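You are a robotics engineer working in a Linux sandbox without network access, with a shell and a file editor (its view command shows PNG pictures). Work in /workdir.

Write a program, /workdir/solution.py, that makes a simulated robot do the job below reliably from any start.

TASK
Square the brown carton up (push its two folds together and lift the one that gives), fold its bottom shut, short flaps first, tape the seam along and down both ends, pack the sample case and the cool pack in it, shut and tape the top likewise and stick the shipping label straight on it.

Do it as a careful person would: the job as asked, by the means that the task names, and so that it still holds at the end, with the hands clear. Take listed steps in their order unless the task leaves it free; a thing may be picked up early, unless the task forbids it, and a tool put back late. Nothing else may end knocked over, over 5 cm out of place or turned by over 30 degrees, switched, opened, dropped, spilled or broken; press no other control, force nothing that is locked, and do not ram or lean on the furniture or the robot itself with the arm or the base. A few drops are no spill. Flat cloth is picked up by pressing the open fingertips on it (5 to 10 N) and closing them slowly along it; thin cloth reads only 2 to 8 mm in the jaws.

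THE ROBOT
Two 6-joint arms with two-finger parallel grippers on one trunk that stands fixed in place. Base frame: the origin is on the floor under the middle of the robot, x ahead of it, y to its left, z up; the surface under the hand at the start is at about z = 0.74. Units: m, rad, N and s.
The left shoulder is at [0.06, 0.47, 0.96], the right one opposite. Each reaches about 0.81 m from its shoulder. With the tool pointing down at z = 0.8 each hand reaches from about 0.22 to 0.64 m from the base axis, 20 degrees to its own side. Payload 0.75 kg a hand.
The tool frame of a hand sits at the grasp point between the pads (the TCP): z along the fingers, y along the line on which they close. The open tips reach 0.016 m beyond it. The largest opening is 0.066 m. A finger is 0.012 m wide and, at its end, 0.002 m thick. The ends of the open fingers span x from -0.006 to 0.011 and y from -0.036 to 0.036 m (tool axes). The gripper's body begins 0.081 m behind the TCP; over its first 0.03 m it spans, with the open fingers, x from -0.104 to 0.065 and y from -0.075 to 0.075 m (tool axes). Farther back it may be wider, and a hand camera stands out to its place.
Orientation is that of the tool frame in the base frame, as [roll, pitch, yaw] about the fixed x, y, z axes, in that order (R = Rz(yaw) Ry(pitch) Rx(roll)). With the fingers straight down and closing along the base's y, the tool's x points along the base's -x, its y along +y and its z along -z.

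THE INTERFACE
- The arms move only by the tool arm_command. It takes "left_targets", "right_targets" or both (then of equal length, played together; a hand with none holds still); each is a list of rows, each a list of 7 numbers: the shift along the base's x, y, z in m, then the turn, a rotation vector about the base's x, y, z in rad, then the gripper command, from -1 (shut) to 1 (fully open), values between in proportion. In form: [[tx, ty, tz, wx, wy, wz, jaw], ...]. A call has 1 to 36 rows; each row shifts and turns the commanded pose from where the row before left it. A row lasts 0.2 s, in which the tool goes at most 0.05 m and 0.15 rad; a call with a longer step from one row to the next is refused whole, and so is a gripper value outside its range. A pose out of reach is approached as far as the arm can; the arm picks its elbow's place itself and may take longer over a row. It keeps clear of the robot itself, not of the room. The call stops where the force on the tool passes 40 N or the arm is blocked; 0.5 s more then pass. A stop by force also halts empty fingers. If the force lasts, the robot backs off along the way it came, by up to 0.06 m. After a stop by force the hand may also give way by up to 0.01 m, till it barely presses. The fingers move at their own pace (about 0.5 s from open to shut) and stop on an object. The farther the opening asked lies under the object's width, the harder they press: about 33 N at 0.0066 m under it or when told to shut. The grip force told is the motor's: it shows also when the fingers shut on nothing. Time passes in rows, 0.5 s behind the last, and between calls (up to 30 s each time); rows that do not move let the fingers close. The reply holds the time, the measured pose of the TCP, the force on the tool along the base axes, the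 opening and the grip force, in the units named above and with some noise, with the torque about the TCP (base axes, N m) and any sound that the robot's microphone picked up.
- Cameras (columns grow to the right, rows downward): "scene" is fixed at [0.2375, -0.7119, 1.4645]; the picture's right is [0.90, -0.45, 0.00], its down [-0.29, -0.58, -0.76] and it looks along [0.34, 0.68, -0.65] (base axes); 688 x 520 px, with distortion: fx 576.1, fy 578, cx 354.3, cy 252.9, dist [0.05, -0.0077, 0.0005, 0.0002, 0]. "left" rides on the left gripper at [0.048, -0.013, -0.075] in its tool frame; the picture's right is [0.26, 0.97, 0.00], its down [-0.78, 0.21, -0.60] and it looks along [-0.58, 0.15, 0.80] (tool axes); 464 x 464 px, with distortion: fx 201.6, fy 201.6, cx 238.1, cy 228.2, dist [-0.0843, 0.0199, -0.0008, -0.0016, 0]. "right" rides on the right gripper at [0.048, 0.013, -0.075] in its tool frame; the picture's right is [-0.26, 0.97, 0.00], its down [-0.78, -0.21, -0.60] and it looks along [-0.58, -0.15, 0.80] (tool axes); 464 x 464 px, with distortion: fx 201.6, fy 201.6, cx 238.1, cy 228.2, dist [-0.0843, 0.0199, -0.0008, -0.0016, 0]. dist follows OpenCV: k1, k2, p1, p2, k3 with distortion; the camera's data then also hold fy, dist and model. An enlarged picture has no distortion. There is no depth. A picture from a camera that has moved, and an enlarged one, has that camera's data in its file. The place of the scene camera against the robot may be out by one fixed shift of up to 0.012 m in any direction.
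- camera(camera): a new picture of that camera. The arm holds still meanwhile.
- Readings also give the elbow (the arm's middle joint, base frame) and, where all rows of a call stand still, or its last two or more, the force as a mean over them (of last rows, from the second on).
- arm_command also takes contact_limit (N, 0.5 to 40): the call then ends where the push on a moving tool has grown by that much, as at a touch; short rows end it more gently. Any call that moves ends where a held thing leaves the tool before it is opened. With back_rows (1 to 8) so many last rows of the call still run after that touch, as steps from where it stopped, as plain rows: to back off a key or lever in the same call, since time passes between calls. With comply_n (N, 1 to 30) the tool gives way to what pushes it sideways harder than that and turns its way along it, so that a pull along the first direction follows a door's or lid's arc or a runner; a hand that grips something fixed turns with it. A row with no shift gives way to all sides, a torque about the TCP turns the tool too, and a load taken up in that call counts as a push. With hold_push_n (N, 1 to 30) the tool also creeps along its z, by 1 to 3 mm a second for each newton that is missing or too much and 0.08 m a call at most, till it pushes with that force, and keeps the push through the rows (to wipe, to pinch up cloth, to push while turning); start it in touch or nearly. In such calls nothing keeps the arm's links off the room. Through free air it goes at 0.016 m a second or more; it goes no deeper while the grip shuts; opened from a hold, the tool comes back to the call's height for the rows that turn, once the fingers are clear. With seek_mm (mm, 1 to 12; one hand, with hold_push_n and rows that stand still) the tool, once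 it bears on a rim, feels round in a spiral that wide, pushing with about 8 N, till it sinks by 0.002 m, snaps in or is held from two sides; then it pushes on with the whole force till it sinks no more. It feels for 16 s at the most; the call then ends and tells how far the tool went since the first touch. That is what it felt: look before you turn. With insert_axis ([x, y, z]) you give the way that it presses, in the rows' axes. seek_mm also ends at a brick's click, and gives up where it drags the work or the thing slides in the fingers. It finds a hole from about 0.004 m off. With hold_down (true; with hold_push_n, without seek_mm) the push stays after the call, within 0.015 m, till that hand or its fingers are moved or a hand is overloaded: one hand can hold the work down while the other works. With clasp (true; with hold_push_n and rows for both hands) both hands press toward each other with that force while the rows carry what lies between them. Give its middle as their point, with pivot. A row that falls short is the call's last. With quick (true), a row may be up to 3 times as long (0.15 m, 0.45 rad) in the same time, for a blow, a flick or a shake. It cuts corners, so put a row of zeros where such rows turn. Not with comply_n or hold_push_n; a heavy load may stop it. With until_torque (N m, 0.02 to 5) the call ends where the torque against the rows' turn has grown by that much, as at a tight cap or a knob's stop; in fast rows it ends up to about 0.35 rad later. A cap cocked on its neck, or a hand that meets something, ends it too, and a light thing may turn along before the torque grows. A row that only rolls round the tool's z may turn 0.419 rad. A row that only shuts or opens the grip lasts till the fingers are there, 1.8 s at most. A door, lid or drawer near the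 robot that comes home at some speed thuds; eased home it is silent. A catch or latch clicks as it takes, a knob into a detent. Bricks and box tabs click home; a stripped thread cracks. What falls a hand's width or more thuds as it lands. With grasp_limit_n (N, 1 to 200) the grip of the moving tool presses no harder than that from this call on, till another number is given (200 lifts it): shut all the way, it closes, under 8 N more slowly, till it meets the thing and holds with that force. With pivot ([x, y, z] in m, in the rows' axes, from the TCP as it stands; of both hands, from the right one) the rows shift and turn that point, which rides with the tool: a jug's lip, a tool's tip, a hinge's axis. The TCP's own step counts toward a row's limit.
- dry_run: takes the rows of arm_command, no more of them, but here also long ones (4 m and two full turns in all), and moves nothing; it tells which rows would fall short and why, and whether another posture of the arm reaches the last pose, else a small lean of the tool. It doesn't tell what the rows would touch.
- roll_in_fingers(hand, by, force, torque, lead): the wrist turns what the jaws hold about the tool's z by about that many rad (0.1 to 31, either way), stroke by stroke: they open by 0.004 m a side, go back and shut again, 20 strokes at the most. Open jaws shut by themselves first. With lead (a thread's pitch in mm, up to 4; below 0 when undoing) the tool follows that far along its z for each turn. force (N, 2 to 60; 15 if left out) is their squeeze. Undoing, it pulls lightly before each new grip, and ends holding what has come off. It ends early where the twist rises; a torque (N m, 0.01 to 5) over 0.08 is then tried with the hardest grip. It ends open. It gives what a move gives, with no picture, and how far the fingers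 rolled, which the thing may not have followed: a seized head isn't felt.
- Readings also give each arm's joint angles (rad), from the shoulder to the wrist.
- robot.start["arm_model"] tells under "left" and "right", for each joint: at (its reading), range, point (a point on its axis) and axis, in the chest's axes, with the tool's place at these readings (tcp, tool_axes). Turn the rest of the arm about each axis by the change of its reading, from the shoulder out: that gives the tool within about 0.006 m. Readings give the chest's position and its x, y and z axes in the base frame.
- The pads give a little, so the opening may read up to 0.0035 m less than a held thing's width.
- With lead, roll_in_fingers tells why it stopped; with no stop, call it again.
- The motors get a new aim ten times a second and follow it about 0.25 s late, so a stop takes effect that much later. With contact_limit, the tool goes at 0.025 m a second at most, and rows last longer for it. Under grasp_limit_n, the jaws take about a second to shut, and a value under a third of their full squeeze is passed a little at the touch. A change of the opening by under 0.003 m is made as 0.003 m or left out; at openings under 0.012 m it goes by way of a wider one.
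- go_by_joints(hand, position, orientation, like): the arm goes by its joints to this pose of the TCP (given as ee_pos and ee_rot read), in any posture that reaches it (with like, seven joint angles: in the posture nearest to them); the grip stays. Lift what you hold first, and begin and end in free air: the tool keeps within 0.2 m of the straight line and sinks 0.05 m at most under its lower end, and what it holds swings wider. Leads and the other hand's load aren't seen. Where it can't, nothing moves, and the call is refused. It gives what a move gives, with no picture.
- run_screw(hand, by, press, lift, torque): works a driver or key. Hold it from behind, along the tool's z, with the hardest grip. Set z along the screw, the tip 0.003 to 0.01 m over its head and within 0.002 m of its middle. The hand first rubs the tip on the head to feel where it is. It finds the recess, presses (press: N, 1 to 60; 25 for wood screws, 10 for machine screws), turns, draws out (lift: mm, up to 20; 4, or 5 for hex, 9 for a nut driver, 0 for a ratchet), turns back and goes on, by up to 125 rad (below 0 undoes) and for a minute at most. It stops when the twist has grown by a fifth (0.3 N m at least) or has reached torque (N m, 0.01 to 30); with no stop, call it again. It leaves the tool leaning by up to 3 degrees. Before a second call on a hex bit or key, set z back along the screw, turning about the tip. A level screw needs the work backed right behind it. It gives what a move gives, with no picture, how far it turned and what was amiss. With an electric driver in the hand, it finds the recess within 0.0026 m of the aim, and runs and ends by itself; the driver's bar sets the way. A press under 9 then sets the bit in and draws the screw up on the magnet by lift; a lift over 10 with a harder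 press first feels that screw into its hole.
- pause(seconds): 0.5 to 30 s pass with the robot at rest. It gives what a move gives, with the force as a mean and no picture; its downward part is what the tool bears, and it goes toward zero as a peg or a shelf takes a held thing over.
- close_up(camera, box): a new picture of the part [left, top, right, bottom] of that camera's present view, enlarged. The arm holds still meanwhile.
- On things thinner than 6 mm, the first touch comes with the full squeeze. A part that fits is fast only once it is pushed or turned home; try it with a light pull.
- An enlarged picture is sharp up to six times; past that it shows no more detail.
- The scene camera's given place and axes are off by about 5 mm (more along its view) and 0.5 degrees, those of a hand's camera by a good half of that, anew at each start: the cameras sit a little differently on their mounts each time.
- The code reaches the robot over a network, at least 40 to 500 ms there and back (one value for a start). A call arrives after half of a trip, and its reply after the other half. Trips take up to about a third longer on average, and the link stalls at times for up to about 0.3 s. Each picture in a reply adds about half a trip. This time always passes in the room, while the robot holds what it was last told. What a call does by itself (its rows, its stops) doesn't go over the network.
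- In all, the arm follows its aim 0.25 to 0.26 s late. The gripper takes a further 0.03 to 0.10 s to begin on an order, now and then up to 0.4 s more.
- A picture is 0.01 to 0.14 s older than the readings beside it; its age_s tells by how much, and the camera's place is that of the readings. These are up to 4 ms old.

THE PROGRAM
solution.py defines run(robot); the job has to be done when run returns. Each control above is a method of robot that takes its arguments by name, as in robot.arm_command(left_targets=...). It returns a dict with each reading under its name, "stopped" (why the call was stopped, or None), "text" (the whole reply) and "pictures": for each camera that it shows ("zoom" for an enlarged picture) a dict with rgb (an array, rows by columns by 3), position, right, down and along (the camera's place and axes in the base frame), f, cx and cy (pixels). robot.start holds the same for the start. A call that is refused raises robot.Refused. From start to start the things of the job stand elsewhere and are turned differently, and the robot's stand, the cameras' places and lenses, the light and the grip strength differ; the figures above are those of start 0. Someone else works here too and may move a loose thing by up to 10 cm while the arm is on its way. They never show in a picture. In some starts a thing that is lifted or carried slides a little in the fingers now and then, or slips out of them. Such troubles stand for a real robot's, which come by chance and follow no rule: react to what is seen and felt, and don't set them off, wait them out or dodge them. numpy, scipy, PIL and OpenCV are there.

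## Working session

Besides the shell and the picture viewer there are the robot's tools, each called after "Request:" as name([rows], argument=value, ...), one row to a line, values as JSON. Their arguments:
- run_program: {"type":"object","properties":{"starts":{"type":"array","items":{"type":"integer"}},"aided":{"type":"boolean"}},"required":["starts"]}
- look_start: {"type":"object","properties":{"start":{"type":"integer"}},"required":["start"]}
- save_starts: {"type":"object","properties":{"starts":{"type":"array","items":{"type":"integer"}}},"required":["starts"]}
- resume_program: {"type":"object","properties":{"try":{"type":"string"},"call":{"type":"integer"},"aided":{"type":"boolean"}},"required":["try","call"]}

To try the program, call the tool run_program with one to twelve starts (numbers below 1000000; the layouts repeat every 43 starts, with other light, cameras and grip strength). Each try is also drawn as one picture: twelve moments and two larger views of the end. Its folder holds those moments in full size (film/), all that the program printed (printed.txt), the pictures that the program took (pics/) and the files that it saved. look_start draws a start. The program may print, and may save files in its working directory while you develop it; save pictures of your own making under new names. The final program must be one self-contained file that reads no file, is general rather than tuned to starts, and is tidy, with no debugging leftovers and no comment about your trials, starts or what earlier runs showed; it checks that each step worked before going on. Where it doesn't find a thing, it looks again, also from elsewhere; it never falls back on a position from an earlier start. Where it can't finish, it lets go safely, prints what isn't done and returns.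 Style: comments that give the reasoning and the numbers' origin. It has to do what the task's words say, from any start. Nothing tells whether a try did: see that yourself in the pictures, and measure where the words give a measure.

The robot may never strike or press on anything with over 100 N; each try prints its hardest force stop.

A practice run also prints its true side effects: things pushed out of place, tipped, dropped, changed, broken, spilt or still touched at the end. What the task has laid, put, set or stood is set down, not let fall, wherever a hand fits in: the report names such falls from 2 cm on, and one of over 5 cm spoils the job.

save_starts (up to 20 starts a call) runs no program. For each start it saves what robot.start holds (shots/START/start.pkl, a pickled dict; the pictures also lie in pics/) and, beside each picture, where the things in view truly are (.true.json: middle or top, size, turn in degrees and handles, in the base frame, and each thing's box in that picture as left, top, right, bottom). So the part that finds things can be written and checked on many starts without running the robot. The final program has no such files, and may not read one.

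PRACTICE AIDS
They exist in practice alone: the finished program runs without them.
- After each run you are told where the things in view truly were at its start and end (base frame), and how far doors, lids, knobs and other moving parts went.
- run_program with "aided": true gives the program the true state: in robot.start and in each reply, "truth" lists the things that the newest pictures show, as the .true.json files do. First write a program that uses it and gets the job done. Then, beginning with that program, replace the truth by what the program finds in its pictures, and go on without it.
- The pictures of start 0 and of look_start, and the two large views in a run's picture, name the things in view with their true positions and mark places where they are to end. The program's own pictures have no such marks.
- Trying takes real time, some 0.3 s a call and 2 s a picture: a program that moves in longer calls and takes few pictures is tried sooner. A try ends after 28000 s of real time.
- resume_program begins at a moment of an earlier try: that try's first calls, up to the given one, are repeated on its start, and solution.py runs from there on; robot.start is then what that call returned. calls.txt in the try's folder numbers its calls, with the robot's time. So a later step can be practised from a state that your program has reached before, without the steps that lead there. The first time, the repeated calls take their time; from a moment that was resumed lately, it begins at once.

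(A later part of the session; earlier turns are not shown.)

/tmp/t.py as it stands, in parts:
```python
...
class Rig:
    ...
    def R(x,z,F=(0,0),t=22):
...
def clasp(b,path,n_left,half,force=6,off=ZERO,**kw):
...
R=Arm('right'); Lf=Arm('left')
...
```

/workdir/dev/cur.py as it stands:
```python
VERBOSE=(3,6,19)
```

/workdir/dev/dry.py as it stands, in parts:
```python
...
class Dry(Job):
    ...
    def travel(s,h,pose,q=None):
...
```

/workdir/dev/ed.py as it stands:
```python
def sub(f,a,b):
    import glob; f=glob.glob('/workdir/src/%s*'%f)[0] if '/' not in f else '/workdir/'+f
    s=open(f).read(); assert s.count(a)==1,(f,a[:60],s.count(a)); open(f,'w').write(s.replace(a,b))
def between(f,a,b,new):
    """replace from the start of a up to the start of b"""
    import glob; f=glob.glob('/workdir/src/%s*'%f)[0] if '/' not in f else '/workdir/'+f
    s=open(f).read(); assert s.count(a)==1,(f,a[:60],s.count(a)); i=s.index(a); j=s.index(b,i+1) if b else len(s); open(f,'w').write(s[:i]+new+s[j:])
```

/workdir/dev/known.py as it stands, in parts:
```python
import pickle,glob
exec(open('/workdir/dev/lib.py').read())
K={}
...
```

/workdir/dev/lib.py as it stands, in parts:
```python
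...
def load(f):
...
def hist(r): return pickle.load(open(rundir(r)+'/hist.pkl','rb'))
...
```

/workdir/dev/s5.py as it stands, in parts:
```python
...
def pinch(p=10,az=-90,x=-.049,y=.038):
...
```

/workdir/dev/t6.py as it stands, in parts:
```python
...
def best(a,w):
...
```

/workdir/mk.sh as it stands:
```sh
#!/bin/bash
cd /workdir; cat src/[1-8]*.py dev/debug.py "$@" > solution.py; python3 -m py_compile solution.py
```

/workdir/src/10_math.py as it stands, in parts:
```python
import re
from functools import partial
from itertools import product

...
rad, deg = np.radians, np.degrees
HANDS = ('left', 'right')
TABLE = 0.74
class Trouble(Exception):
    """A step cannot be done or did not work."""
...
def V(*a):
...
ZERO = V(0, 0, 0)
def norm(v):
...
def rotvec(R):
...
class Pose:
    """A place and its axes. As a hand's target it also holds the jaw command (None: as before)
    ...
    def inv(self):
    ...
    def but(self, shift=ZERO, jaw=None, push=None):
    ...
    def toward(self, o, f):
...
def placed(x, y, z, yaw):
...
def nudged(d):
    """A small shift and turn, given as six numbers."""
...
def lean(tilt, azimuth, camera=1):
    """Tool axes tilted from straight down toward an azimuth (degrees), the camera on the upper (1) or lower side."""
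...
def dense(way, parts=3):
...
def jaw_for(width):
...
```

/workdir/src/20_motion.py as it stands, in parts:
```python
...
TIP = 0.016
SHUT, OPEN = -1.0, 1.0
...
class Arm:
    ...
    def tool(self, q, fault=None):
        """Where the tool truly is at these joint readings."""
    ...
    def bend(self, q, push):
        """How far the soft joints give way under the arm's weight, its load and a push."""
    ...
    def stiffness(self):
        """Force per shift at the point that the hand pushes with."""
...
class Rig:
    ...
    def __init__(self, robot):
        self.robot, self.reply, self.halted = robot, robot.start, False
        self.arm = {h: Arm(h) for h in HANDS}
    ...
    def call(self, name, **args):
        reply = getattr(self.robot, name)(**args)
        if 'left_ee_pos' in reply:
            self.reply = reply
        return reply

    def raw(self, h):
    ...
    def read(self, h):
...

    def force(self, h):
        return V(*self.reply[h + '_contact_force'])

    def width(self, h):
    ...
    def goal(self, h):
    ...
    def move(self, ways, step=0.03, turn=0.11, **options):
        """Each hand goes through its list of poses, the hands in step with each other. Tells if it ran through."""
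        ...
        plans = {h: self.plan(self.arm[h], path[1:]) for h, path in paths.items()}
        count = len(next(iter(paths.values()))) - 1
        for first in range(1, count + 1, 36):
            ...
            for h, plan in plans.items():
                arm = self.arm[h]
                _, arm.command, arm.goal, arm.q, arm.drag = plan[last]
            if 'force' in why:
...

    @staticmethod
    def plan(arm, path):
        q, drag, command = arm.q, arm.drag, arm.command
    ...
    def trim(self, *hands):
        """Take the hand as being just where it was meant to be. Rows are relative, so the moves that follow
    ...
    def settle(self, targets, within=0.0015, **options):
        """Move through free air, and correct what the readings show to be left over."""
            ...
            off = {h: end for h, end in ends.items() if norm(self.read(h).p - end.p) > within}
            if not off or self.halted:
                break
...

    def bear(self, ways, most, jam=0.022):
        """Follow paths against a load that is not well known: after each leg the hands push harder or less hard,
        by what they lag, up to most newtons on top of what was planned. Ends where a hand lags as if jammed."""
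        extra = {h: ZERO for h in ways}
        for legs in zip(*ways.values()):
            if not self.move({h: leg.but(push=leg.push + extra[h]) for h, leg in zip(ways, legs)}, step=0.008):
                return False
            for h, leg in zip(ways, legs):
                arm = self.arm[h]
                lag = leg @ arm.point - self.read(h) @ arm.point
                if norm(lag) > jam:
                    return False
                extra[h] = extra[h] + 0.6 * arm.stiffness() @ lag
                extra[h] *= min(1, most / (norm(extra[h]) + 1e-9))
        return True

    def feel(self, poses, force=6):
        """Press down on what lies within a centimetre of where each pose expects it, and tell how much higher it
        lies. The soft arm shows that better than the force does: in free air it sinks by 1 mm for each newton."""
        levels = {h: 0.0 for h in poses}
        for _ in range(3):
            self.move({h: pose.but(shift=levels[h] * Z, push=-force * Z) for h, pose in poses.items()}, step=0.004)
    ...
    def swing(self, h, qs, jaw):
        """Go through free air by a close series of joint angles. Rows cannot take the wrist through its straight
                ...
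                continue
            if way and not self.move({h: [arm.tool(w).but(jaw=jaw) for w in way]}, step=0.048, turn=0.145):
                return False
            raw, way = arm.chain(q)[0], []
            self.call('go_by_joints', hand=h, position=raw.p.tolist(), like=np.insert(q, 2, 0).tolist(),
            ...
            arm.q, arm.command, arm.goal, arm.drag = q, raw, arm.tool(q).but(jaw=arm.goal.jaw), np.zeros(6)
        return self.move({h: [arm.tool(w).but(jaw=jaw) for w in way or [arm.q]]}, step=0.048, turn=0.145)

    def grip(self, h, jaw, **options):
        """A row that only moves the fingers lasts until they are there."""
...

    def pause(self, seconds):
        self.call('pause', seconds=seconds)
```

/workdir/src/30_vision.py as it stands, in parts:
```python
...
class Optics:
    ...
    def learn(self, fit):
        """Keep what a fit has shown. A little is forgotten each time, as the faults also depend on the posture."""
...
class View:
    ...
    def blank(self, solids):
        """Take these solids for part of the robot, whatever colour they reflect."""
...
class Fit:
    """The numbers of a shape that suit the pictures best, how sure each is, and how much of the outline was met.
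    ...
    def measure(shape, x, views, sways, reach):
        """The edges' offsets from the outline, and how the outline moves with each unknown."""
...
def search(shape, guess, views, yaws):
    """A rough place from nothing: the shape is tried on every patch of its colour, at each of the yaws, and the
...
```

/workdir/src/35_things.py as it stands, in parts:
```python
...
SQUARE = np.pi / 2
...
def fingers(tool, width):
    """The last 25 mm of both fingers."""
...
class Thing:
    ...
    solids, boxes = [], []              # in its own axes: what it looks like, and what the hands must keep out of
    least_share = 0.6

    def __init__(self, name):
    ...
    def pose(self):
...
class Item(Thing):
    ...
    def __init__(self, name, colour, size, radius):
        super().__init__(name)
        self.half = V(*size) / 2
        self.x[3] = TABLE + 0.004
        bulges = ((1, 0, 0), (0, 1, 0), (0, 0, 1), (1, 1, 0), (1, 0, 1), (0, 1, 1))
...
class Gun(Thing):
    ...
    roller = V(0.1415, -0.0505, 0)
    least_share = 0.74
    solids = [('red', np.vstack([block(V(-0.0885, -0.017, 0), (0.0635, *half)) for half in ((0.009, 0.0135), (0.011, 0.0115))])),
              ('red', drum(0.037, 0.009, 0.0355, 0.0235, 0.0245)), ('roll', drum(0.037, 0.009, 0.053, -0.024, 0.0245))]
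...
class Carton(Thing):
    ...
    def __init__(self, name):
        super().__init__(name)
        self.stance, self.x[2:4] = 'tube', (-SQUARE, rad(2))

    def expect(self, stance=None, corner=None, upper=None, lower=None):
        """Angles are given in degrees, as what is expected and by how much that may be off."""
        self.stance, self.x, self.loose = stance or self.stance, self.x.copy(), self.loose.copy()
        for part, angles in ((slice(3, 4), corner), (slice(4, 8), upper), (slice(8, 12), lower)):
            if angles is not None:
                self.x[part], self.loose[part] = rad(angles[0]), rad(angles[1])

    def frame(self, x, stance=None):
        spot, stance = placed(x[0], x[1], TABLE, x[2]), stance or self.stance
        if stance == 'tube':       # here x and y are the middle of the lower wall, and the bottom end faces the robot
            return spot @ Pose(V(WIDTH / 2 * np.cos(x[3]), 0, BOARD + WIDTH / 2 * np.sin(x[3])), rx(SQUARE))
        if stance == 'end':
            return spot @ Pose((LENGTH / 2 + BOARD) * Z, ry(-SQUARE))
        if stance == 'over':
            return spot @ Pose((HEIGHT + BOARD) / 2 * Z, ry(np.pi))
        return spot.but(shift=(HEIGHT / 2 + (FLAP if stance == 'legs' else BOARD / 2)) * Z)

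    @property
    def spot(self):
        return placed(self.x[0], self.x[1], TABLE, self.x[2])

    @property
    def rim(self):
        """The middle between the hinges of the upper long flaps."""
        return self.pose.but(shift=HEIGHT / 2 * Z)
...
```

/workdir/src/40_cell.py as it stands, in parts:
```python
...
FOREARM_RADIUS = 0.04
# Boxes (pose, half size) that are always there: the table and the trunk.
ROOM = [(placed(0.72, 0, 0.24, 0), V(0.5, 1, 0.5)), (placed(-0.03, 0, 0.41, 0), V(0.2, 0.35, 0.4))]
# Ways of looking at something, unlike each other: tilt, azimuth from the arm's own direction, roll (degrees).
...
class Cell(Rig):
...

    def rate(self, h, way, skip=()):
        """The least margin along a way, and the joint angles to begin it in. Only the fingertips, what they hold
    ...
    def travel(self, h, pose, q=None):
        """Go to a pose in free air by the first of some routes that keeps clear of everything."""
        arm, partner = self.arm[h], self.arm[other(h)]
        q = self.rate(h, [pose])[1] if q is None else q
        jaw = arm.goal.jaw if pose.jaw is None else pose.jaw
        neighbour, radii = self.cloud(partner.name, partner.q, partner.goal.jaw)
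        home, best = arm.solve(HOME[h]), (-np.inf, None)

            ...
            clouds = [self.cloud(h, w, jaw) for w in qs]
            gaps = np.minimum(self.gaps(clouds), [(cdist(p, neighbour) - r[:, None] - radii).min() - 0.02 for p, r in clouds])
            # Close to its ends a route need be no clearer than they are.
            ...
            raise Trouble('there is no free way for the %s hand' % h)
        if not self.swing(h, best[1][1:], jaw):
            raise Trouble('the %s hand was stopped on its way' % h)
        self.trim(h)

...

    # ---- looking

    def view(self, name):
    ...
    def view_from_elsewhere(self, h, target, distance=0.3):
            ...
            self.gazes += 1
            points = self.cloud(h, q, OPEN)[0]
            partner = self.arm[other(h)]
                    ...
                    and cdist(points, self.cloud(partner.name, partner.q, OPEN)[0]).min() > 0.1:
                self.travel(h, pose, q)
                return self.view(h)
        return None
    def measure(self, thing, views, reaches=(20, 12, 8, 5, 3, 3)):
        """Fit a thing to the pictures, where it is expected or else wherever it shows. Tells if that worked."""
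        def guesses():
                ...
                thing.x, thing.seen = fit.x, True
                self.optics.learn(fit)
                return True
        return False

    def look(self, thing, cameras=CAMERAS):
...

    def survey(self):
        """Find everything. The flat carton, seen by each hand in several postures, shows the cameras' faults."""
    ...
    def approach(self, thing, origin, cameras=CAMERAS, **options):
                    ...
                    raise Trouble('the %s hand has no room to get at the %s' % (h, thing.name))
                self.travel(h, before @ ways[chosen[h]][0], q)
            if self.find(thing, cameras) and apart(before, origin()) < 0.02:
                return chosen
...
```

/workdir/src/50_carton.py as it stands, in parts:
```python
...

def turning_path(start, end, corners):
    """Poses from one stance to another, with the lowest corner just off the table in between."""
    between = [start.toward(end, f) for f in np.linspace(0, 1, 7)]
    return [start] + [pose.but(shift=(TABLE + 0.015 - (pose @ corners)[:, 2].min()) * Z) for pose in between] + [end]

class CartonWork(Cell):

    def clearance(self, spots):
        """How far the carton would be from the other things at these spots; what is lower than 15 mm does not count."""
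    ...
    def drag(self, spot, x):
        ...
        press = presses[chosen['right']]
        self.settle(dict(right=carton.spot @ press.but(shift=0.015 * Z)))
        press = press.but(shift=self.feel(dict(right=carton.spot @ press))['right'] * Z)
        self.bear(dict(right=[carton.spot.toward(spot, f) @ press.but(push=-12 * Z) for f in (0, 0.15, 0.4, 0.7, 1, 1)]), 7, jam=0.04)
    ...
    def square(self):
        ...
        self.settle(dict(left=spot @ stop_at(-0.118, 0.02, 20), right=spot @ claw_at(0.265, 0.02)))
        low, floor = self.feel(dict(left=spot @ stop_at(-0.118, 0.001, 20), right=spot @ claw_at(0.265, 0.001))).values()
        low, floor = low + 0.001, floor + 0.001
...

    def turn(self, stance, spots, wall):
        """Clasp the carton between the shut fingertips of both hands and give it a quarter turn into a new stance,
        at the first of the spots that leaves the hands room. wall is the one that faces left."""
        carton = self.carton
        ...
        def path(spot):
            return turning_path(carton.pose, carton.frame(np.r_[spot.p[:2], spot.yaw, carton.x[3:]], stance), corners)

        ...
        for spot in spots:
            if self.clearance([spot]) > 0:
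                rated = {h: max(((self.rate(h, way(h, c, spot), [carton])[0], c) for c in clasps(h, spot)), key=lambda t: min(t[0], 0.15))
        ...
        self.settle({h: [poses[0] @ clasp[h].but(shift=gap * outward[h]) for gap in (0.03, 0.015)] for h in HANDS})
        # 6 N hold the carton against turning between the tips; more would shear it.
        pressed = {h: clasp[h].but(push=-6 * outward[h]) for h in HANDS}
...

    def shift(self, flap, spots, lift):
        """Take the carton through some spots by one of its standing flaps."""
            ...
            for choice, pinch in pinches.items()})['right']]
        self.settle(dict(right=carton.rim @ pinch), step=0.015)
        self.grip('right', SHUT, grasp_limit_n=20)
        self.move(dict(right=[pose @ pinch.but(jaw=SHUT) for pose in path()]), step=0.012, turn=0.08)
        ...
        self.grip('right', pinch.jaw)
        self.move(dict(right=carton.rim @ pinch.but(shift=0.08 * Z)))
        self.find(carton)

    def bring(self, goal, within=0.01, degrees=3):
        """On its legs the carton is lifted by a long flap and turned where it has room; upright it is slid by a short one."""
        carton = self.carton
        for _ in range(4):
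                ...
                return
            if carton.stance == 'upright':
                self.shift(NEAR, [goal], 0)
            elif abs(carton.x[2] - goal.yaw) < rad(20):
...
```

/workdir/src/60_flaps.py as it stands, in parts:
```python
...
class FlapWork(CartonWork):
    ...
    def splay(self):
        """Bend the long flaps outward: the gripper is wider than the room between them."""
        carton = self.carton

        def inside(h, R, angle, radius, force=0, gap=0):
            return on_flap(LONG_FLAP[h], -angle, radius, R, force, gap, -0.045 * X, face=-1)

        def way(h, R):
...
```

```bash
cd /workdir; cat > /tmp/a.py <<'E'
exec(open('/workdir/dev/lib.py').read())
seen={}
for f in sorted(glob.glob('/workdir/runs/0[6-8]*/hist.pkl')):
    try: H=pickle.load(open(f,'rb'))
    except Exception as e: continue
    for e in H:
        r=e[-1]
        t=(r.get('stopped') or '')+' // '+' '.join(l for l in r['text'].split('\n') if 'reach' in l)
        if len(t)>4: seen.setdefault(re.sub(r'[-\d.]+','#',t),[]).append((f.split('/')[3],t))
for k,v in seen.items(): print(len(v),v[-1])
H=hist('080_start1002'); print([ (k,v) for k,v in H[200][-1].items() if k!='text'][:30]); print(H[200][-1]['text'][-400:])
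E
python3 /tmp/a.py; grep -h "^==" runs/080_start1002/log.txt | tr '\n' ' '
```

```text
2 ('061_start24', 'stopped in row 7 (left hand): the force on the tool passed its limit at 43 N (the readings are from after the stop); the commanded pose is now the measured one // ')
3 ('071_start302', ' // right hand out of reach, approached as far as the arm can: row 1 (row 1: joint 5 at its end (1 is at the shoulder); short by 0.01 m and 0.0 rad)')
5 ('079_start302', "stopped in row 1 (left hand): the force on the tool changed by as much as was asked; the commanded pose now lies on the row's line, as far along as the tool got // ")
5 ('079_start302', "stopped in row 2 (right hand): the force on the tool changed by as much as was asked; the commanded pose now lies on the row's line, as far along as the tool got // ")
2 ('072_start302', 'stopped in row 10 (left hand): the arm was blocked; the commanded pose is now the measured one // ')
1 ('072_start302', 'stopped in row 20 (left hand): the arm was blocked (hand on something outside); the commanded pose is now the measured one // ')
1 ('080_start1002', 'stopped in row 10 (left hand): the force on the tool passed its limit at 40 N (the readings are from after the stop) (hand on the other arm); the commanded pose is now the measured one // left hand out of reach, approached as far as the arm can: row 10 (row 10: the arm would meet the other arm; short by 0.004 m and 0.035 rad)')
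1 ('080_start1003', 'stopped in row 1 (right hand): the force on the tool passed its limit at 42 N (the readings are from after the stop); the commanded pose is now the measured one // ')
2 ('080_start1010', " // left hand out of reach, approached as far as the arm can: row 1 (row 1: the arm would meet the robot's body; short by 0.024 m and 0.017 rad)")
1 ('080_start1024', ' // right hand out of reach, approached as far as the arm can: row 1 (row 1: the arm would meet the other arm; short by 0.013 m and 0.0 rad)')
[('stopped', None), ('t', 358.8), ('left_ee_pos', [0.4084, -0.071, 0.9327]), ('left_ee_rot', [3.124, 0.848, 1.782]), ('left_contact_force', [-2.8, 1.5, 23.9]), ('left_wrist_torque', [-0.29, -0.03, 0.1]), ('left_grip_width', 0.0), ('left_gripper_force', 18.6), ('left_joint angles', [0.901, 0.623, 0.0, 1.304, 0.689, 0.522, -0.937]), ('left_elbow', [0.1991, 0.295, 1.1689]), ('right_ee_pos', [0.3956, -0.1444, 1.1365]), ('right_ee_rot', [-0.113, -1.492, -1.531]), ('right_contact_force', [3.6, -0.1, 9.8]), ('right_wrist_torque', [0.02, 0.1, 0.04]), ('right_grip_width', 0.0217), ('right_gripper_force', 24.2), ('right_joint angles', [0.377, 0.059, 0.0, 1.977, 1.859, 1.211, 1.042]), ('right_elbow', [0.132, -0.4421, 1.2561]), ("left joints allow a turn about the tool's z of", [2.094, -4.014]), ('chest position', [-0.0005, 0.0002, 0.96]), ('chest axes', [[1.0, 0.0, 0.0004], [0.0, 1.0, -0.0001], [-0.0004, 0.0001, 1.0]])]
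force: [3.6, -0.1, 9.8]
right_wrist_torque: [0.02, 0.1, 0.04]
right_grip_width: 0.0217
right_gripper_force: 24.2
right_joint angles: [0.377, 0.059, 0.0, 1.977, 1.859, 1.211, 1.042]
right_elbow: [0.132, -0.4421, 1.2561]
left joints allow a turn about the tool's z of: [2.094, -4.014]
chest position: [-0.0005, 0.0002, 0.96]
chest axes: [[1.0, 0.0, 0.0004], [0.0, 1.0, -0.0001], [-0.0004, 0.0001, 1.0]]
== 0 find the things (call 0, t 0, real 0) == 1 square the carton (call 19, t 35, real 39) == 2 turn it bottom up (call 74, t 120, real 141) == 3 short flaps (call 98, t 169, real 175) == 4 long flaps (call 123, t 212, real 212) == 5 take gun (call 162, t 282, real 277) == 6 tape (call 171, t 304, real 294) == 7 return gun (call 215, t 387, real 392) == 8 tip (call 224, t 403, real 408) == 9 stand up (call 244, t 444, real 442) == 10 make room (call 264, t 489, real 479) == 11 splay (call 277, t 502, real 492) 
```

```bash
cd /workdir; cat > dev/p1.py <<'E'
def run(robot):
    b=Job(robot); out=[]
    def probe(h,P):
        c=b.arm[h].command; mid=Pose(V(P.p[0]+.05,P.p[1],1.0),P.R)
        rows=[]
        for a,d in ((c,mid),(mid,P)): rows.append([*map(float,d.p-a.p),*map(float,rotvec(d.R@a.R.T)),-1.])
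        r=robot.dry_run(**{h+'_targets':rows}); return r['text']
    for y in (-.06,-.2):
        for x in (.1,.14,.17,.19,.21,.23):
            out.append((y,x,probe('right',Pose(V(x,y,.70),lean(0,90)))))
    for z in (.78,.82,.86,.9,1.0):
        out.append(('h',z,probe('right',Pose(V(.02,-.06,z),lean(70,150)))))
    pickle.dump(out,open('probe.pkl','wb'))
E
echo "" > dev/cur.py; ./mk.sh dev/p1.py
```

```text
(no output)
```

Request:
run_program(starts=[1010], aided=true)

```text
start 1010: the program ran to its end; ended at 1 s after 17 calls; force stops 0; side effects: none; picture: runs/081_start1010/film.png
truly, at the start (base frame, m): brown carton middle [0.368, -0.186, 0.742], turned -82.0 degrees; sample case middle [0.37, 0.033, 0.771], turned -174.0 degrees; brown carton inside top [0.324, -0.192, 0.816], turned -82.0 degrees; cool pack middle [0.358, 0.137, 0.761], turned -174.0 degrees; shipping label middle [0.536, 0.033, 0.815], turned -81.0 degrees; brown carton left wall middle [0.364, -0.154, 0.748], turned to 2.0 degrees (shut 90.0, open 0.0); brown carton left bottom flap middle [0.281, -0.165, 0.748], turned to 0.0 degrees (shut 90.0, open 0.0); brown carton front bottom flap middle [0.282, -0.198, 0.742], turned to 0.0 degrees (shut 90.0, open 0.0); brown carton back wall middle [0.388, -0.33, 0.751], turned to 178.0 degrees (shut 90.0, open 0.0); brown carton left top flap middle [0.447, -0.143, 0.748], turned to 0.0 degrees (shut 90.0, open 0.0); brown carton front top flap middle [0.455, -0.174, 0.742], turned to 0.0 degrees (shut 90.0, open 0.0); brown carton back bottom flap middle [0.301, -0.342, 0.751], turned to 0.0 degrees (shut 90.0, open 0.0); brown carton back top flap middle [0.475, -0.318, 0.751], turned to 0.0 degrees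 (shut 90.0, open 0.0); cold goods tray middle [0.364, 0.085, 0.748], turned -174.0 degrees; label feeder middle [0.562, 0.037, 0.777], turned -81.0 degrees; red tape gun middle [0.386, -0.575, 0.769], turned -2.0 degrees
truly, at the end (base frame, m): brown carton middle [0.368, -0.186, 0.742], turned -82.0 degrees; sample case middle [0.37, 0.033, 0.771], turned -174.0 degrees; brown carton inside top [0.324, -0.192, 0.816], turned -82.0 degrees; cool pack middle [0.358, 0.137, 0.761], turned -174.0 degrees; shipping label middle [0.536, 0.033, 0.815], turned -81.0 degrees; brown carton left wall middle [0.364, -0.154, 0.748], turned to 2.0 degrees (shut 90.0, open 0.0); brown carton left bottom flap middle [0.281, -0.165, 0.748], turned to 0.0 degrees (shut 90.0, open 0.0); brown carton front bottom flap middle [0.282, -0.198, 0.742], turned to 0.0 degrees (shut 90.0, open 0.0); brown carton back wall middle [0.388, -0.33, 0.751], turned to 178.0 degrees (shut 90.0, open 0.0); brown carton left top flap middle [0.447, -0.143, 0.748], turned to 0.0 degrees (shut 90.0, open 0.0); brown carton front top flap middle [0.455, -0.174, 0.742], turned to 0.0 degrees (shut 90.0, open 0.0); brown carton back bottom flap middle [0.301, -0.342, 0.751], turned to 0.0 degrees (shut 90.0, open 0.0); brown carton back top flap middle [0.475, -0.318, 0.751], turned to 0.0 degrees (shut 90.0, open 0.0); cold goods tray middle [0.364, 0.085, 0.748], turned -174.0 degrees; label feeder middle [0.562, 0.037, 0.777], turned -81.0 degrees; red tape gun middle [0.386, -0.575, 0.769], turned -2.0 degrees
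truly, parts that move: brown carton left wall turns from 90 (shut) to 0 (open) degrees: 2 at the start, 2 to 2 on the way, 2 at the end; brown carton left bottom flap turns from 90 (shut) to 0 (open) degrees: 0 at the start, 0 to 0 on the way, 0 at the end; brown carton front bottom flap turns from 90 (shut) to 0 (open) degrees: 0 at the start, 0 to 0 on the way, 0 at the end; brown carton back wall turns from 90 (shut) to 0 (open) degrees: 178 at the start, 178 to 178 on the way, 178 at the end; brown carton left top flap turns from 90 (shut) to 0 (open) degrees: 0 at the start, 0 to 0 on the way, 0 at the end; brown carton front top flap turns from 90 (shut) to 0 (open) degrees: 0 at the start, 0 to 0 on the way, 0 at the end; brown carton back bottom flap turns from 90 (shut) to 0 (open) degrees: 0 at the start, 0 to 0 on the way, 0 at the end; brown carton back top flap turns from 90 (shut) to 0 (open) degrees: 0 at the start, 0 to 0 on the way, 0 at the end
```

```bash
cd /workdir; python3 -c "
import pickle,glob
for a in pickle.load(open(glob.glob('runs/081*/probe.pkl')[0],'rb')): print(a[0],a[1],a[2][:260].replace('\n',' | '))"
```

```text
-0.06 0.1 right hand would fall short: row 2 (row 2: the arm would meet the robot's body; short by 0.148 m and 0.0 rad; no clear posture reaches the last pose from here)
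-0.06 0.14 right hand would fall short: row 2 (row 2: the arm would meet the robot's body; short by 0.148 m and 0.0 rad; no clear posture reaches the last pose from here)
-0.06 0.17 right hand would fall short: row 2 (row 2: the arm would meet the robot's body; short by 0.148 m and 0.0 rad; no clear posture reaches the last pose from here)
-0.06 0.19 right hand would fall short: row 2 (row 2: the arm would meet the robot's body; short by 0.14 m and 0.0 rad; no clear posture reaches the last pose from here)
-0.06 0.21 right hand would fall short: row 2 (row 2: the arm would meet the robot's body; short by 0.108 m and 0.0 rad; no clear posture reaches the last pose from here; it does with the tool turned by [0.0, 0.524, 0.0] rad about the base axes)
-0.06 0.23 right hand would fall short: row 2 (row 2: the arm would meet the robot's body; short by 0.061 m and 0.0 rad; no clear posture reaches the last pose from here; it does with the tool turned by [0.0, 0.524, 0.0] rad about the base axes)
-0.2 0.1 right hand would fall short: row 2 (row 2: the arm would meet the robot's body; short by 0.148 m and 0.0 rad; no clear posture reaches the last pose from here)
-0.2 0.14 right hand would fall short: row 2 (row 2: the arm would meet the robot's body; short by 0.148 m and 0.0 rad; no clear posture reaches the last pose from here)
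-0.2 0.17 right hand would fall short: row 2 (row 2: the arm would meet the robot's body; short by 0.148 m and 0.0 rad; no clear posture reaches the last pose from here)
-0.2 0.19 right hand would fall short: row 2 (row 2: the arm would meet the robot's body; short by 0.14 m and 0.0 rad; no clear posture reaches the last pose from here)
-0.2 0.21 right hand would fall short: row 2 (row 2: the arm would meet the robot's body; short by 0.108 m and 0.0 rad; no clear posture reaches the last pose from here; it does with the tool turned by [0.0, 0.524, 0.0] rad about the base axes)
-0.2 0.23 right hand would fall short: row 2 (row 2: the arm would meet the robot's body; short by 0.061 m and 0.0 rad; no clear posture reaches the last pose from here; it does with the tool turned by [0.0, 0.524, 0.0] rad about the base axes)
h 0.78 right hand would fall short: row 2 (row 2: the arm would meet the robot's body; short by 0.12 m and 0.0 rad; no clear posture reaches the last pose from here)
h 0.82 right hand would fall short: row 2 (row 2: the arm would meet the robot's body; short by 0.08 m and 0.0 rad; no clear posture reaches the last pose from here)
h 0.86 right hand would fall short: row 2 (row 2: the arm would meet the robot's body; short by 0.038 m and 0.0 rad; no clear posture reaches the last pose from here; it does with the tool turned by [-0.14, -0.227, 0.0] rad about the base axes)
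h 0.9 every row is in reach
h 1.0 every row is in reach
```

```bash
cd /workdir; cp -r src /tmp/src_080; cat > /tmp/e.py <<'E'
exec(open('/workdir/dev/ed.py').read())
# ---- motion
sub('20',"self.robot, self.reply, self.halted = robot, robot.start, False","self.robot, self.reply = robot, robot.start")
sub('20',"""        reply = getattr(self.robot, name)(**args)
""","""        try:
            reply = getattr(self.robot, name)(**args)
        except self.robot.Refused as refusal:
            raise Trouble('%s was refused: %s' % (name, refusal)) from None
""")
sub('20',"""the hands in step with each other. Tells if it ran through.\"\"\"""","""the hands in step with each other.\"\"\"""")
between('20',"        count = len(next(iter(paths.values()))) - 1","    @staticmethod\n    def plan",'''        done, count = 0, len(next(iter(paths.values()))) - 1
        while done < count:
            reply = self.call('arm_command', **options,
                              **{h + '_targets': [s[0] for s in plan[done + 1:done + 37]] for h, plan in plans.items()})
            why = reply['stopped'] or ' '.join(line for line in reply['text'].split('\\n') if 'out of reach' in line)
            row = re.search(r'row (\\d+)', why)
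            done = min(count, done + (int(row[1]) if row else 36))
            for h, plan in plans.items():
                arm = self.arm[h]
                _, arm.command, arm.goal, arm.q, arm.drag = plan[done]
            if 'measured one' in why:
                # Both commands have been reset to where the hands were, and the arms have sagged from there.
                for arm in self.arm.values():
                    arm.drag = -np.sign(arm.bend(arm.q, ZERO))
                self.trim(*HANDS)
            elif reply['stopped']:
                self.trim(*plans)
            # A row that falls short ends the call, but a near miss does no harm.
            shortfalls = re.findall(r'short by ([\\d.]+) m and ([\\d.]+) rad', why)
            if reply['stopped'] or any(float(m) > 0.012 or float(a) > 0.1 for m, a in shortfalls):
                raise Trouble(why)

''')
sub('20',"if not off or self.halted:","if not off:")
between('20',"    def bear(self","    def feel(self",'''    def bear(self, ways, most, jam=0.022):
        """Follow paths against a load that is not well known: after each leg the hands push harder or less hard,
        by what they lag, up to most newtons on top of what was planned. Gives up where a hand lags as if jammed."""
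        extra = {h: ZERO for h in ways}
        for legs in zip(*ways.values()):
            self.move({h: leg.but(push=leg.push + extra[h]) for h, leg in zip(ways, legs)}, step=0.008)
            for h, leg in zip(ways, legs):
                arm = self.arm[h]
                lag = leg @ arm.point - self.read(h) @ arm.point
                if norm(lag) > jam:
                    raise Trouble('the %s hand is held up' % h)
                extra[h] = extra[h] + 0.6 * arm.stiffness() @ lag
                extra[h] *= min(1, most / (norm(extra[h]) + 1e-9))

    def ease(self, h, pose):
        """Go where the way should be free, in legs so short that running into something presses only lightly."""
        start = self.goal(h)
        self.bear({h: dense([start, pose], int(norm(pose.p - start.p) / 0.012) + 1)[1:]}, 0, jam=0.008)
        self.settle({h: pose})

''')
sub('20','''            if way and not self.move({h: [arm.tool(w).but(jaw=jaw) for w in way]}, step=0.048, turn=0.145):
                return False
''','''            if way:
                self.move({h: [arm.tool(w).but(jaw=jaw) for w in way]}, step=0.048, turn=0.145)
''')
sub('20',"        return self.move({h: [arm.tool(w)","        self.move({h: [arm.tool(w)")
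between('20',"    def grip(self","    def pause",'''    def grip(self, h, jaw, most=200):
        """A row that only moves the fingers lasts until they are there."""
        self.move({h: self.goal(h).but(jaw=jaw)}, grasp_limit_n=most)

''')
sub('20','''    def force(self, h):
        return V(*self.reply[h + '_contact_force'])
''','''    def twist(self, h):
        return V(*self.reply[h + '_wrist_torque']) @ self.raw(h).R[:, 2]
''')
# ---- cell
sub('40',"""the table and the trunk.
ROOM = [(placed(0.72, 0, 0.24, 0), V(0.5, 1, 0.5)), (placed(-0.03, 0, 0.41, 0), V(0.2, 0.35, 0.4))]""",
"""the table, and the trunk with the 2 cm that the robot keeps off it.
ROOM = [(placed(0.72, 0, 0.24, 0), V(0.5, 1, 0.5)), (placed(-0.03, 0, 0.41, 0), V(0.22, 0.35, 0.42))]""")
sub('40','''    def rate(self, h, way''','''    def gap_to_partner(self, h, clouds):
        """For each cloud, its distance from the other arm, less the 2 cm that the robot keeps between them."""
        partner = self.arm[other(h)]
        points, radii = self.cloud(partner.name, partner.q, partner.goal.jaw)
        return V(*[(cdist(p, points) - r[:, None] - radii).min() - 0.02 for p, r in clouds])

    def rate(self, h, way''')
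sub('40',"        arm, partner = self.arm[h], self.arm[other(h)]\n","        arm = self.arm[h]\n")
sub('40',"        neighbour, radii = self.cloud(partner.name, partner.q, partner.goal.jaw)\n","")
sub('40',"[(cdist(p, neighbour) - r[:, None] - radii).min() - 0.02 for p, r in clouds])","self.gap_to_partner(h, clouds))")
sub('40','''        if not self.swing(h, best[1][1:], jaw):
            raise Trouble('the %s hand was stopped on its way' % h)
''','''        self.swing(h, best[1][1:], jaw)
''')
sub('40','''    # ---- looking
''','''    def let_go(self):
        """Stop pushing and draw back; the right hand first, as the left one may be holding the carton for it."""
        for h in HANDS[::-1]:
            arm = self.arm[h]
            if arm.held and self.width(h) < arm.held[0].thickness - 0.006:
                self.release(h, 0.066)
            if apart(self.goal(h), HOME[h]) > 0.03:
                here = self.read(h).but(jaw=SHUT if arm.held else jaw_for(min(0.066, self.width(h) + 0.02)))
                with suppress(Trouble):
                    self.move({h: [here, here.but(shift=0.05 * (Z if arm.held else -here.R[:, 2]))]}, step=0.01)
                self.trim(h)
        self.rest(*HANDS[::-1])

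    # ---- holding

    def hold(self, h, thing, grasp, weight=2.0, middle=ZERO, point=ZERO):
        """From now on the hand's moves allow for the thing's weight and bulk, and it pushes with that point of it."""
        arm = self.arm[h]
        arm.held, arm.load, arm.point = (thing, grasp), (weight, grasp.inv() @ middle), grasp.inv() @ point

    def release(self, h, width):
        arm = self.arm[h]
        arm.held, arm.load, arm.point = None, (0.0, ZERO), TIP * Z
        self.grip(h, jaw_for(width))

    def check_grip(self, h, thing):
        if not -0.006 < self.width(h) - thing.thickness < 0.004:
            self.release(h, 0.066)
            raise Trouble('the %s is not in the %s hand' % (thing.name, h))

    def measure_held(self, h, spread):
        """See how the thing in a hand has slid and turned. spread: how far it may have, in the tool's axes."""
        arm, view = self.arm[h], self.view(h)
        thing, grasp = arm.held
        self.check_grip(h, thing)
        view.blank(fingers(view.carrier, self.width(h)))
        # The gun's roll is left out: it is too like the card behind it.
        fit = Fit(lambda d: thing.shape_at(view.carrier @ nudged(d) @ grasp.inv())[:2], np.zeros(6), spread, [view],
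                  (40, 30, 20, 12, 8, 5, 3, 3), in_hand=True)
        if fit.share >= 0.5:
            arm.held, arm.point = (thing, grasp @ nudged(fit.x).inv()), nudged(fit.x) @ arm.point
        return fit.share >= 0.5

    # ---- looking
''')
between('40',"            points = self.cloud(h, q, OPEN)[0]","                self.travel(h, pose, q)\n                return self.view(h)",'''            cloud = self.cloud(h, q, OPEN)
            if margin > 0.15 and cloud[0][:, 2].min() > TABLE + 0.11 and self.gaps([cloud]) > 0.03 and self.gap_to_partner(h, [cloud]) > 0.06:
''')
sub('40','''wherever it shows. Tells if that worked."""''','''wherever it shows. Tells the share of its
        outline that was met, or 0 if it was not found."""''')
sub('40','''                self.optics.learn(fit)
                return True
        return False
''','''                self.optics.learn(fit)
                return fit.share
        return 0
''')
sub('40','''    def survey(self):''','''    def confirm(self, thing, cameras=CAMERAS):
        """A last look just before touching a thing, as someone may have moved it while the hand was on its way."""
        before = thing.pose
        if self.look(thing, cameras) and apart(before, thing.pose) > 0.015:
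            raise Trouble('the %s has been moved' % thing.name)

    def survey(self):''')
sub('40','''                self.travel(h, before @ ways[chosen[h]][0], q)
''','''                if other(h) in options and other(h) not in chosen and self.gap_to_partner(h, [self.cloud(h, q, OPEN)]) < 0.02:
                    self.rest(other(h))
                self.travel(h, before @ ways[chosen[h]][0], q)
''')
sub('10',"import re\n","import re\nfrom contextlib import suppress\n")
# ---- things
sub('35',"    least_share = 0.6\n","    least_share = 0.6       # of its outline that has to be met\n    thickness = 0           # between the fingers\n")
sub('35',"        self.half = V(*size) / 2\n","        self.half, self.thickness = V(*size) / 2, size[1]\n")
sub('35',"    least_share = 0.74\n","    least_share, thickness = 0.74, 0.022\n")
E
python3 /tmp/e.py; grep -n "self.move(.*):\|not self.bear\|not self.move\|grasp_limit_n" src/[5-8]*.py | cut -c1-140
```

```text
src/50_carton.py:99:            if not self.move({h: [spot @ pose for pose in way] for h, way in ways.items()}, step=step):
src/50_carton.py:213:        self.grip('right', SHUT, grasp_limit_n=20)
src/60_flaps.py:82:        if not self.bear(self.on_rim(**{h: [on[h](chosen[h], a) for a in angles] for h in HANDS}), 5):
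src/60_flaps.py:95:                   for h, pose in deepest.items()}, grasp_limit_n=14)
src/60_flaps.py:97:        self.move({h: pose.but(push=ZERO) for h, pose in deepest.items()}, grasp_limit_n=200)
src/60_flaps.py:117:        if not self.bear({h: ways[h][2:] for h in hands}, 4):
src/65_packing.py:53:        self.grip(h, SHUT, grasp_limit_n=20)
src/70_tape.py:30:        self.grip('right', SHUT, grasp_limit_n=200)
src/70_tape.py:69:            if not self.move(dict(right=pose), step=0.008):
src/70_tape.py:86:            if not self.move({**ways, **self.on_rim(**{h: ways[h] for h in ways if h == 'left'})}, step=step, turn=0.06):
src/75_label.py:24:        self.grip('left', SHUT, grasp_limit_n=20)
```

```bash
cd /workdir; cat > /tmp/e.py <<'E'
exec(open('/workdir/dev/ed.py').read())
# ---- carton model: states after a mishap
sub('35',"""        self.stance, self.x[2:4] = 'tube', (-SQUARE, rad(2))
""","""        self.stance, self.x[2:4] = 'tube', (-SQUARE, rad(2))
        self.former = []        # while it is being turned: the state that it may fall back into

    @property
    def state(self):
        return self.stance, self.x, self.loose

    @state.setter
    def state(self, state):
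        self.stance, self.x, self.loose = state

    def variants(self):
        \"\"\"The states that a step which went wrong may have left.\"\"\"
        states = self.former + [self.state]
        if self.stance == 'tube':
            changes = [dict(corner=(corner, 20)) for corner in (2, 40, 85)]
        elif self.stance == 'end' or self.former:
            changes = []
        else:
            short = np.maximum(self.upper[:LEFT], 75)
            changes = [dict(upper=(upper, 20)) for upper in (self.upper, (*short, *self.upper[LEFT:]), (*short, 45, 45))]
        for change in changes:
            self.expect(**change)
            states.append(self.state)
        return states
""")
# ---- carton work
sub('50','''def turning_path(start, end, corners):
    """Poses from one stance to another, with the lowest corner just off the table in between."""''','''def turning_path(start, end, corners, lift):
    """Poses from one stance to another, with the lowest corner so far off the table in between."""''')
sub('50',"(TABLE + 0.015 - (pose @ corners)","(TABLE + lift - (pose @ corners)")
sub('50','''    def clearance(self''','''    def take_stock(self):
        """After a mishap, see from several sides which state the carton is in."""
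        carton, views, fits = self.carton, [self.view(name) for name in CAMERAS], []
        for h in HANDS:
            if not self.arm[h].held:
                views += filter(None, [self.view_from_elsewhere(h, carton.pose.p, 0.35)])
                self.rest(h)
        for state in carton.variants():
            carton.state = state
            fits.append((self.measure(carton, views), carton.state))
        # A later variant has more freedom, so it has to fit clearly better.
        best = max(share for share, _ in fits)
        carton.state = next(state for share, state in fits if share >= best - 0.03)
        if best:
            carton.former = []

    def clearance(self''')
sub('50','''        self.settle(dict(right=carton.spot @ press.but(shift=0.015 * Z)))
''','''        self.settle(dict(right=carton.spot @ press.but(shift=0.03 * Z)))
        self.confirm(carton)
        self.settle(dict(right=carton.spot @ press.but(shift=0.015 * Z)))
''')
sub('50','''        carton = self.carton
        self.lay_out()
''','''        carton = self.carton
        if abs(carton.x[3] - SQUARE) < rad(20):
            return
        self.lay_out()
''')
sub('50','''            if not self.move({h: [spot @ pose for pose in way] for h, way in ways.items()}, step=step):
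                raise Trouble('the carton jams as it is opened')
''','''            self.move({h: [spot @ pose for pose in way] for h, way in ways.items()}, step=step)
''')
sub('50','''        low, floor = self.feel(''','''        self.confirm(carton)
        low, floor = self.feel(''')
sub('50','''    def turn(self, stance, spots, wall):
        """Clasp the carton between the shut fingertips of both hands and give it a quarter turn into a new stance,
        at the first of the spots that leaves the hands room. wall is the one that faces left."""''','''    def clasp(self, stance, spots, wall, lift=0.015):
        """Clasp the carton between the shut fingertips of both hands and take it into a stance, at most a quarter turn
        away, at the first of the spots that leaves the hands room. wall is the one that faces left."""''')
sub('50',"carton.x[3:]], stance), corners)","carton.x[3:]], stance), corners, lift)")
sub('50',"            if self.clearance([spot]) > 0:","            if self.clearance([spot]) > min(0, self.clearance([carton.spot]) - 0.002):")
between('50',"        # 6 N hold the carton","    def shift(self",'''        self.confirm(carton)
        poses, carton.former = path(spot), [carton.state]
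        carton.put(spot)
        carton.expect(stance)
        # 6 N hold the carton against turning between the tips; more would shear it.
        pressed = {h: clasp[h].but(push=-6 * outward[h]) for h in HANDS}
        self.move({h: poses[0] @ pressed[h] for h in HANDS}, step=0.005)
        self.move({h: [pose @ pressed[h] for pose in poses[1:]] for h in HANDS}, step=0.012, turn=0.07)
        self.move({h: [poses[-1] @ clasp[h].but(shift=gap * outward[h]) for gap in (0, 0.03)] for h in HANDS}, step=0.01)
        self.rest(*HANDS)
        if not self.look(carton):
            raise Trouble('the carton has not come along')
        carton.former = []

    def bottom_up(self):
        carton = self.carton
        if carton.stance == 'tube':
            here = placed(*carton.pose.p[:2], TABLE, carton.x[2])
            carton.expect(corner=(deg(carton.x[3]), 10), upper=(0, 2), lower=(0, 2))
            self.clasp('legs', [ASKEW, here] + [here.toward(placed(0.37, y, TABLE, rad(-85)), 0.7) for y in (here.p[1], -0.13)], NEAR)

    def tip(self, stance):
        """One of the two quarter turns, toward the robot, that bring the taped bottom down."""
        carton = self.carton
        if carton.stance != stance:
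            self.clasp(stance, [placed(0.39, y, TABLE, 0) for y in (-0.13, -0.11, -0.15, -0.09, -0.17, -0.07, -0.19, -0.05)], LEFT)
        if stance == 'over':
            carton.expect('upright', upper=(0, 3), lower=(90, 0.5))

''')
sub('50',"        self.grip('right', SHUT, grasp_limit_n=20)\n","""        self.grip('right', SHUT, 20)
        if self.width('right') < 0.001:
            raise Trouble('the flap is not between the fingers')
""")
sub('50',"""        self.settle(dict(right=carton.rim @ pinch), step=0.015)
""","""        self.ease('right', carton.rim @ pinch)
""")
sub('50',"""        self.move(dict(right=carton.rim @ pinch.but(shift=0.08 * Z)))
""","""        self.move(dict(right=carton.rim @ pinch.but(shift=0.08 * Z)))
        self.rest('right')
""")
sub('50','''upright it is slid by a short one."""''','''upright it is slid by a short one.
        Folded flaps give no hold, so then it is clasped."""''')
sub('50',"""            if carton.stance == 'upright':
                self.shift""","""            if carton.upper[NEAR if carton.stance == 'upright' else RIGHT] > 15:
                self.clasp(carton.stance, [goal], LEFT, 0.015 * (carton.stance == 'legs'))
            elif carton.stance == 'upright':
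                self.shift""")
# ---- flaps
sub('60','''        if not self.bear(self.on_rim(**{h: [on[h](chosen[h], a) for a in angles] for h in HANDS}), 5):
            raise Trouble('a short flap jams')
''','''        self.bear(self.on_rim(**{h: [on[h](chosen[h], a) for a in angles] for h in HANDS}), 5)
''')
sub('60','''        if not self.bear({h: ways[h][2:] for h in hands}, 4):
            raise Trouble('a long flap jams')
''','''        self.bear({h: ways[h][2:] for h in hands}, 4)
''')
E
python3 /tmp/e.py; cat > /tmp/a.py <<'E'
exec(open('/workdir/dev/lib.py').read())
for r in ('080_start1002','080_start1003','080_start1024'):
    H=hist(r); print(r,[ (n,round(1e3*rep['right_grip_width'],1)) for n,name,k,rep in H if k.get('grasp_limit_n')==20 and 'right_targets' in k])
E
python3 /tmp/a.py; grep -A48 "^== 6" runs/080_start1002/log.txt | cut -c1-110 | grep -v "|l"
```

```text
080_start1002 [(132, 2.6), (270, 2.6)]
080_start1003 [(95, 2.5), (242, 2.5), (295, 51.8), (336, 0.0)]
080_start1024 [(115, 2.2), (264, 2.6)]
== 6 tape (call 171, t 304, real 294)
  [174] saw carton sl 0.89/237 [391 -132] -3 [87 86 86 51 52] e[3 -5 -1] -0.0 | bb:53 bw:87 fb:53 lb:92 rb:92 
  approach {'l': (0, 12)}
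  [180] saw carton sl 0.98/186 [391 -129] -3 [87 90 90 90 90] e[3 -6 -1] 0.1 | bb:90 bt:2 bw:87 fb:90 lb:92 rb
  [182] mv est[134 -1 -49] s-10 true[131 -2 -46] s-11 F[11 2 -6] T0.04 w22 
  [183] mv est[133 -1 -50] s-10 true[129 -1 -47] s-11 F[11 2 -6] T0.05 w22 
  [184] held 0.91/93 d[1 -1 0] [0 0 0] est[131 -3 -48] s-11 true[129 -1 -47] s-11 F[11 2 -6] T0.05 w22
  [185] mv est[87 -2 -33] s-21 true[121 0 -51] s-10 F[11 1 -7] T-0.72 w24 rip
  [186] mv est[83 -1 16] s-23 true[122 1 -7] s-11 F[4 -1 -8] T-0.68 w24 
  [187] mv est[120 0 22] s-5 true[122 11 18] s-4 F[11 3 -4] T0.06 w22 
  [188] held 0.88/85 d[-8 -1 2] [1 3 -2] est[123 12 13] s-3 true[122 11 18] s-4 F[11 3 -4] T0.06 w22
  [189] mv est[91 -1 24] s0 true[91 -2 29] s-1 F[8 1 -5] T0.07 w22 
  [190] mv est[92 -1 21] s0 true[92 0 27] s-0 F[2 0 -3] T0.07 w22 
  [191] mv est[96 -5 8] s4 true[93 -5 14] s3 F[7 2 7] T0.20 w22 rip
  [192] mv est[97 -3 8] s5 true[92 -3 14] s3 F[6 2 12] T0.20 w22 
  [193] mv est[97 -3 9] s5 true[92 -3 14] s3 F[7 2 12] T0.14 w22 
  [194] mv est[68 -5 7] s5 true[64 -14 13] s4 F[7 2 10] T0.10 w22 rip
  [195] mv est[26 -7 6] s6 true[20 -21 13] s4 F[6 1 11] T0.02 w22 
  [196] mv est[-23 -6 5] s6 true[-27 -20 13] s4 F[5 1 10] T0.01 w22 
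  [202] heard: snap
  [202] mv est[-60 -4 6] s6 true[-64 -19 13] s4 F[5 1 10] T0.07 w22 
  [203] mv est[-91 -4 5] s5 true[-96 -20 13] s4 F[4 1 10] T0.15 w22 
  [204] mv est[-104 -1 12] s3 true[-109 -17 20] s1 F[6 2 -6] T0.12 w22 
  [205] mv est[-132 -2 12] s54 true[-144 -16 14] s52 F[0 -1 -1] T0.29 w22 
  [206] held 0.86/61 d[1 1 0] [-1 -2 2] est[-138 -8 8] s52 true[-142 -16 14] s52 F[0 -1 -1] T0.29 w22
  [207] mv est[-84 -5 30] s69 true[-92 -14 33] s69 F[0 -1 -1] T0.40 w22 
  [208] mv est[-74 -3 -1] s74 true[-78 -14 15] s78 F[1 1 4] T-0.58 w22 rip
  [209] mv est[-68 1 -7] s61 true[-64 -15 14] s66 F[-2 0 -4] T-0.61 w23 
  [210] mv est[-63 0 -10] s55 true[-54 -16 14] s62 F[0 2 -2] T-0.63 w23 
  [211] mv est[-57 2 -16] s50 true[-40 -15 13] s59 F[-4 -2 3] T-0.69 w24 
  [212] mv est[-52 3 -19] s45 true[-30 -12 13] s57 F[-2 -2 4] T-0.83 w24 
  [213] mv est[-46 3 -20] s42 true[-18 -12 14] s55 F[-4 -3 6] T-0.97 w25 rip
  [214] mv est[-151 -1 100] s25 true[-171 -7 101] s20 F[0 2 -8] T0.25 w23 rip
== 7 return gun (call 215, t 387, real 392)
  [217] held 0.93/67 d[-10 0 4] [1 10 6] est[180 -492 -86] s52 true[167 -497 -75] s52 F[-3 4 -3] T0.30 w23
  [223] saw tape gun r 0.88/99 [427 -524] -15 e[2 -6 0] 0.2
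== 8 tip (call 224, t 403, real 408)
  [231] saw carton slr 0.96/193 [390 -130] -3 [87 90 90 90 89] e[2 -5 -1] -0.1 | bb:90 bt:1 bw:87 fb:90 lb:92 
  approach {'l': (0, 19), 'r': (0, 25)}
  [243] saw carton slr 0.79/132 [393 -123] -1 [88 90 90 90 89] e[3 -2 0] 88.6 | bb:90 bt:1 bw:87 fb:90 lb:91 r
```

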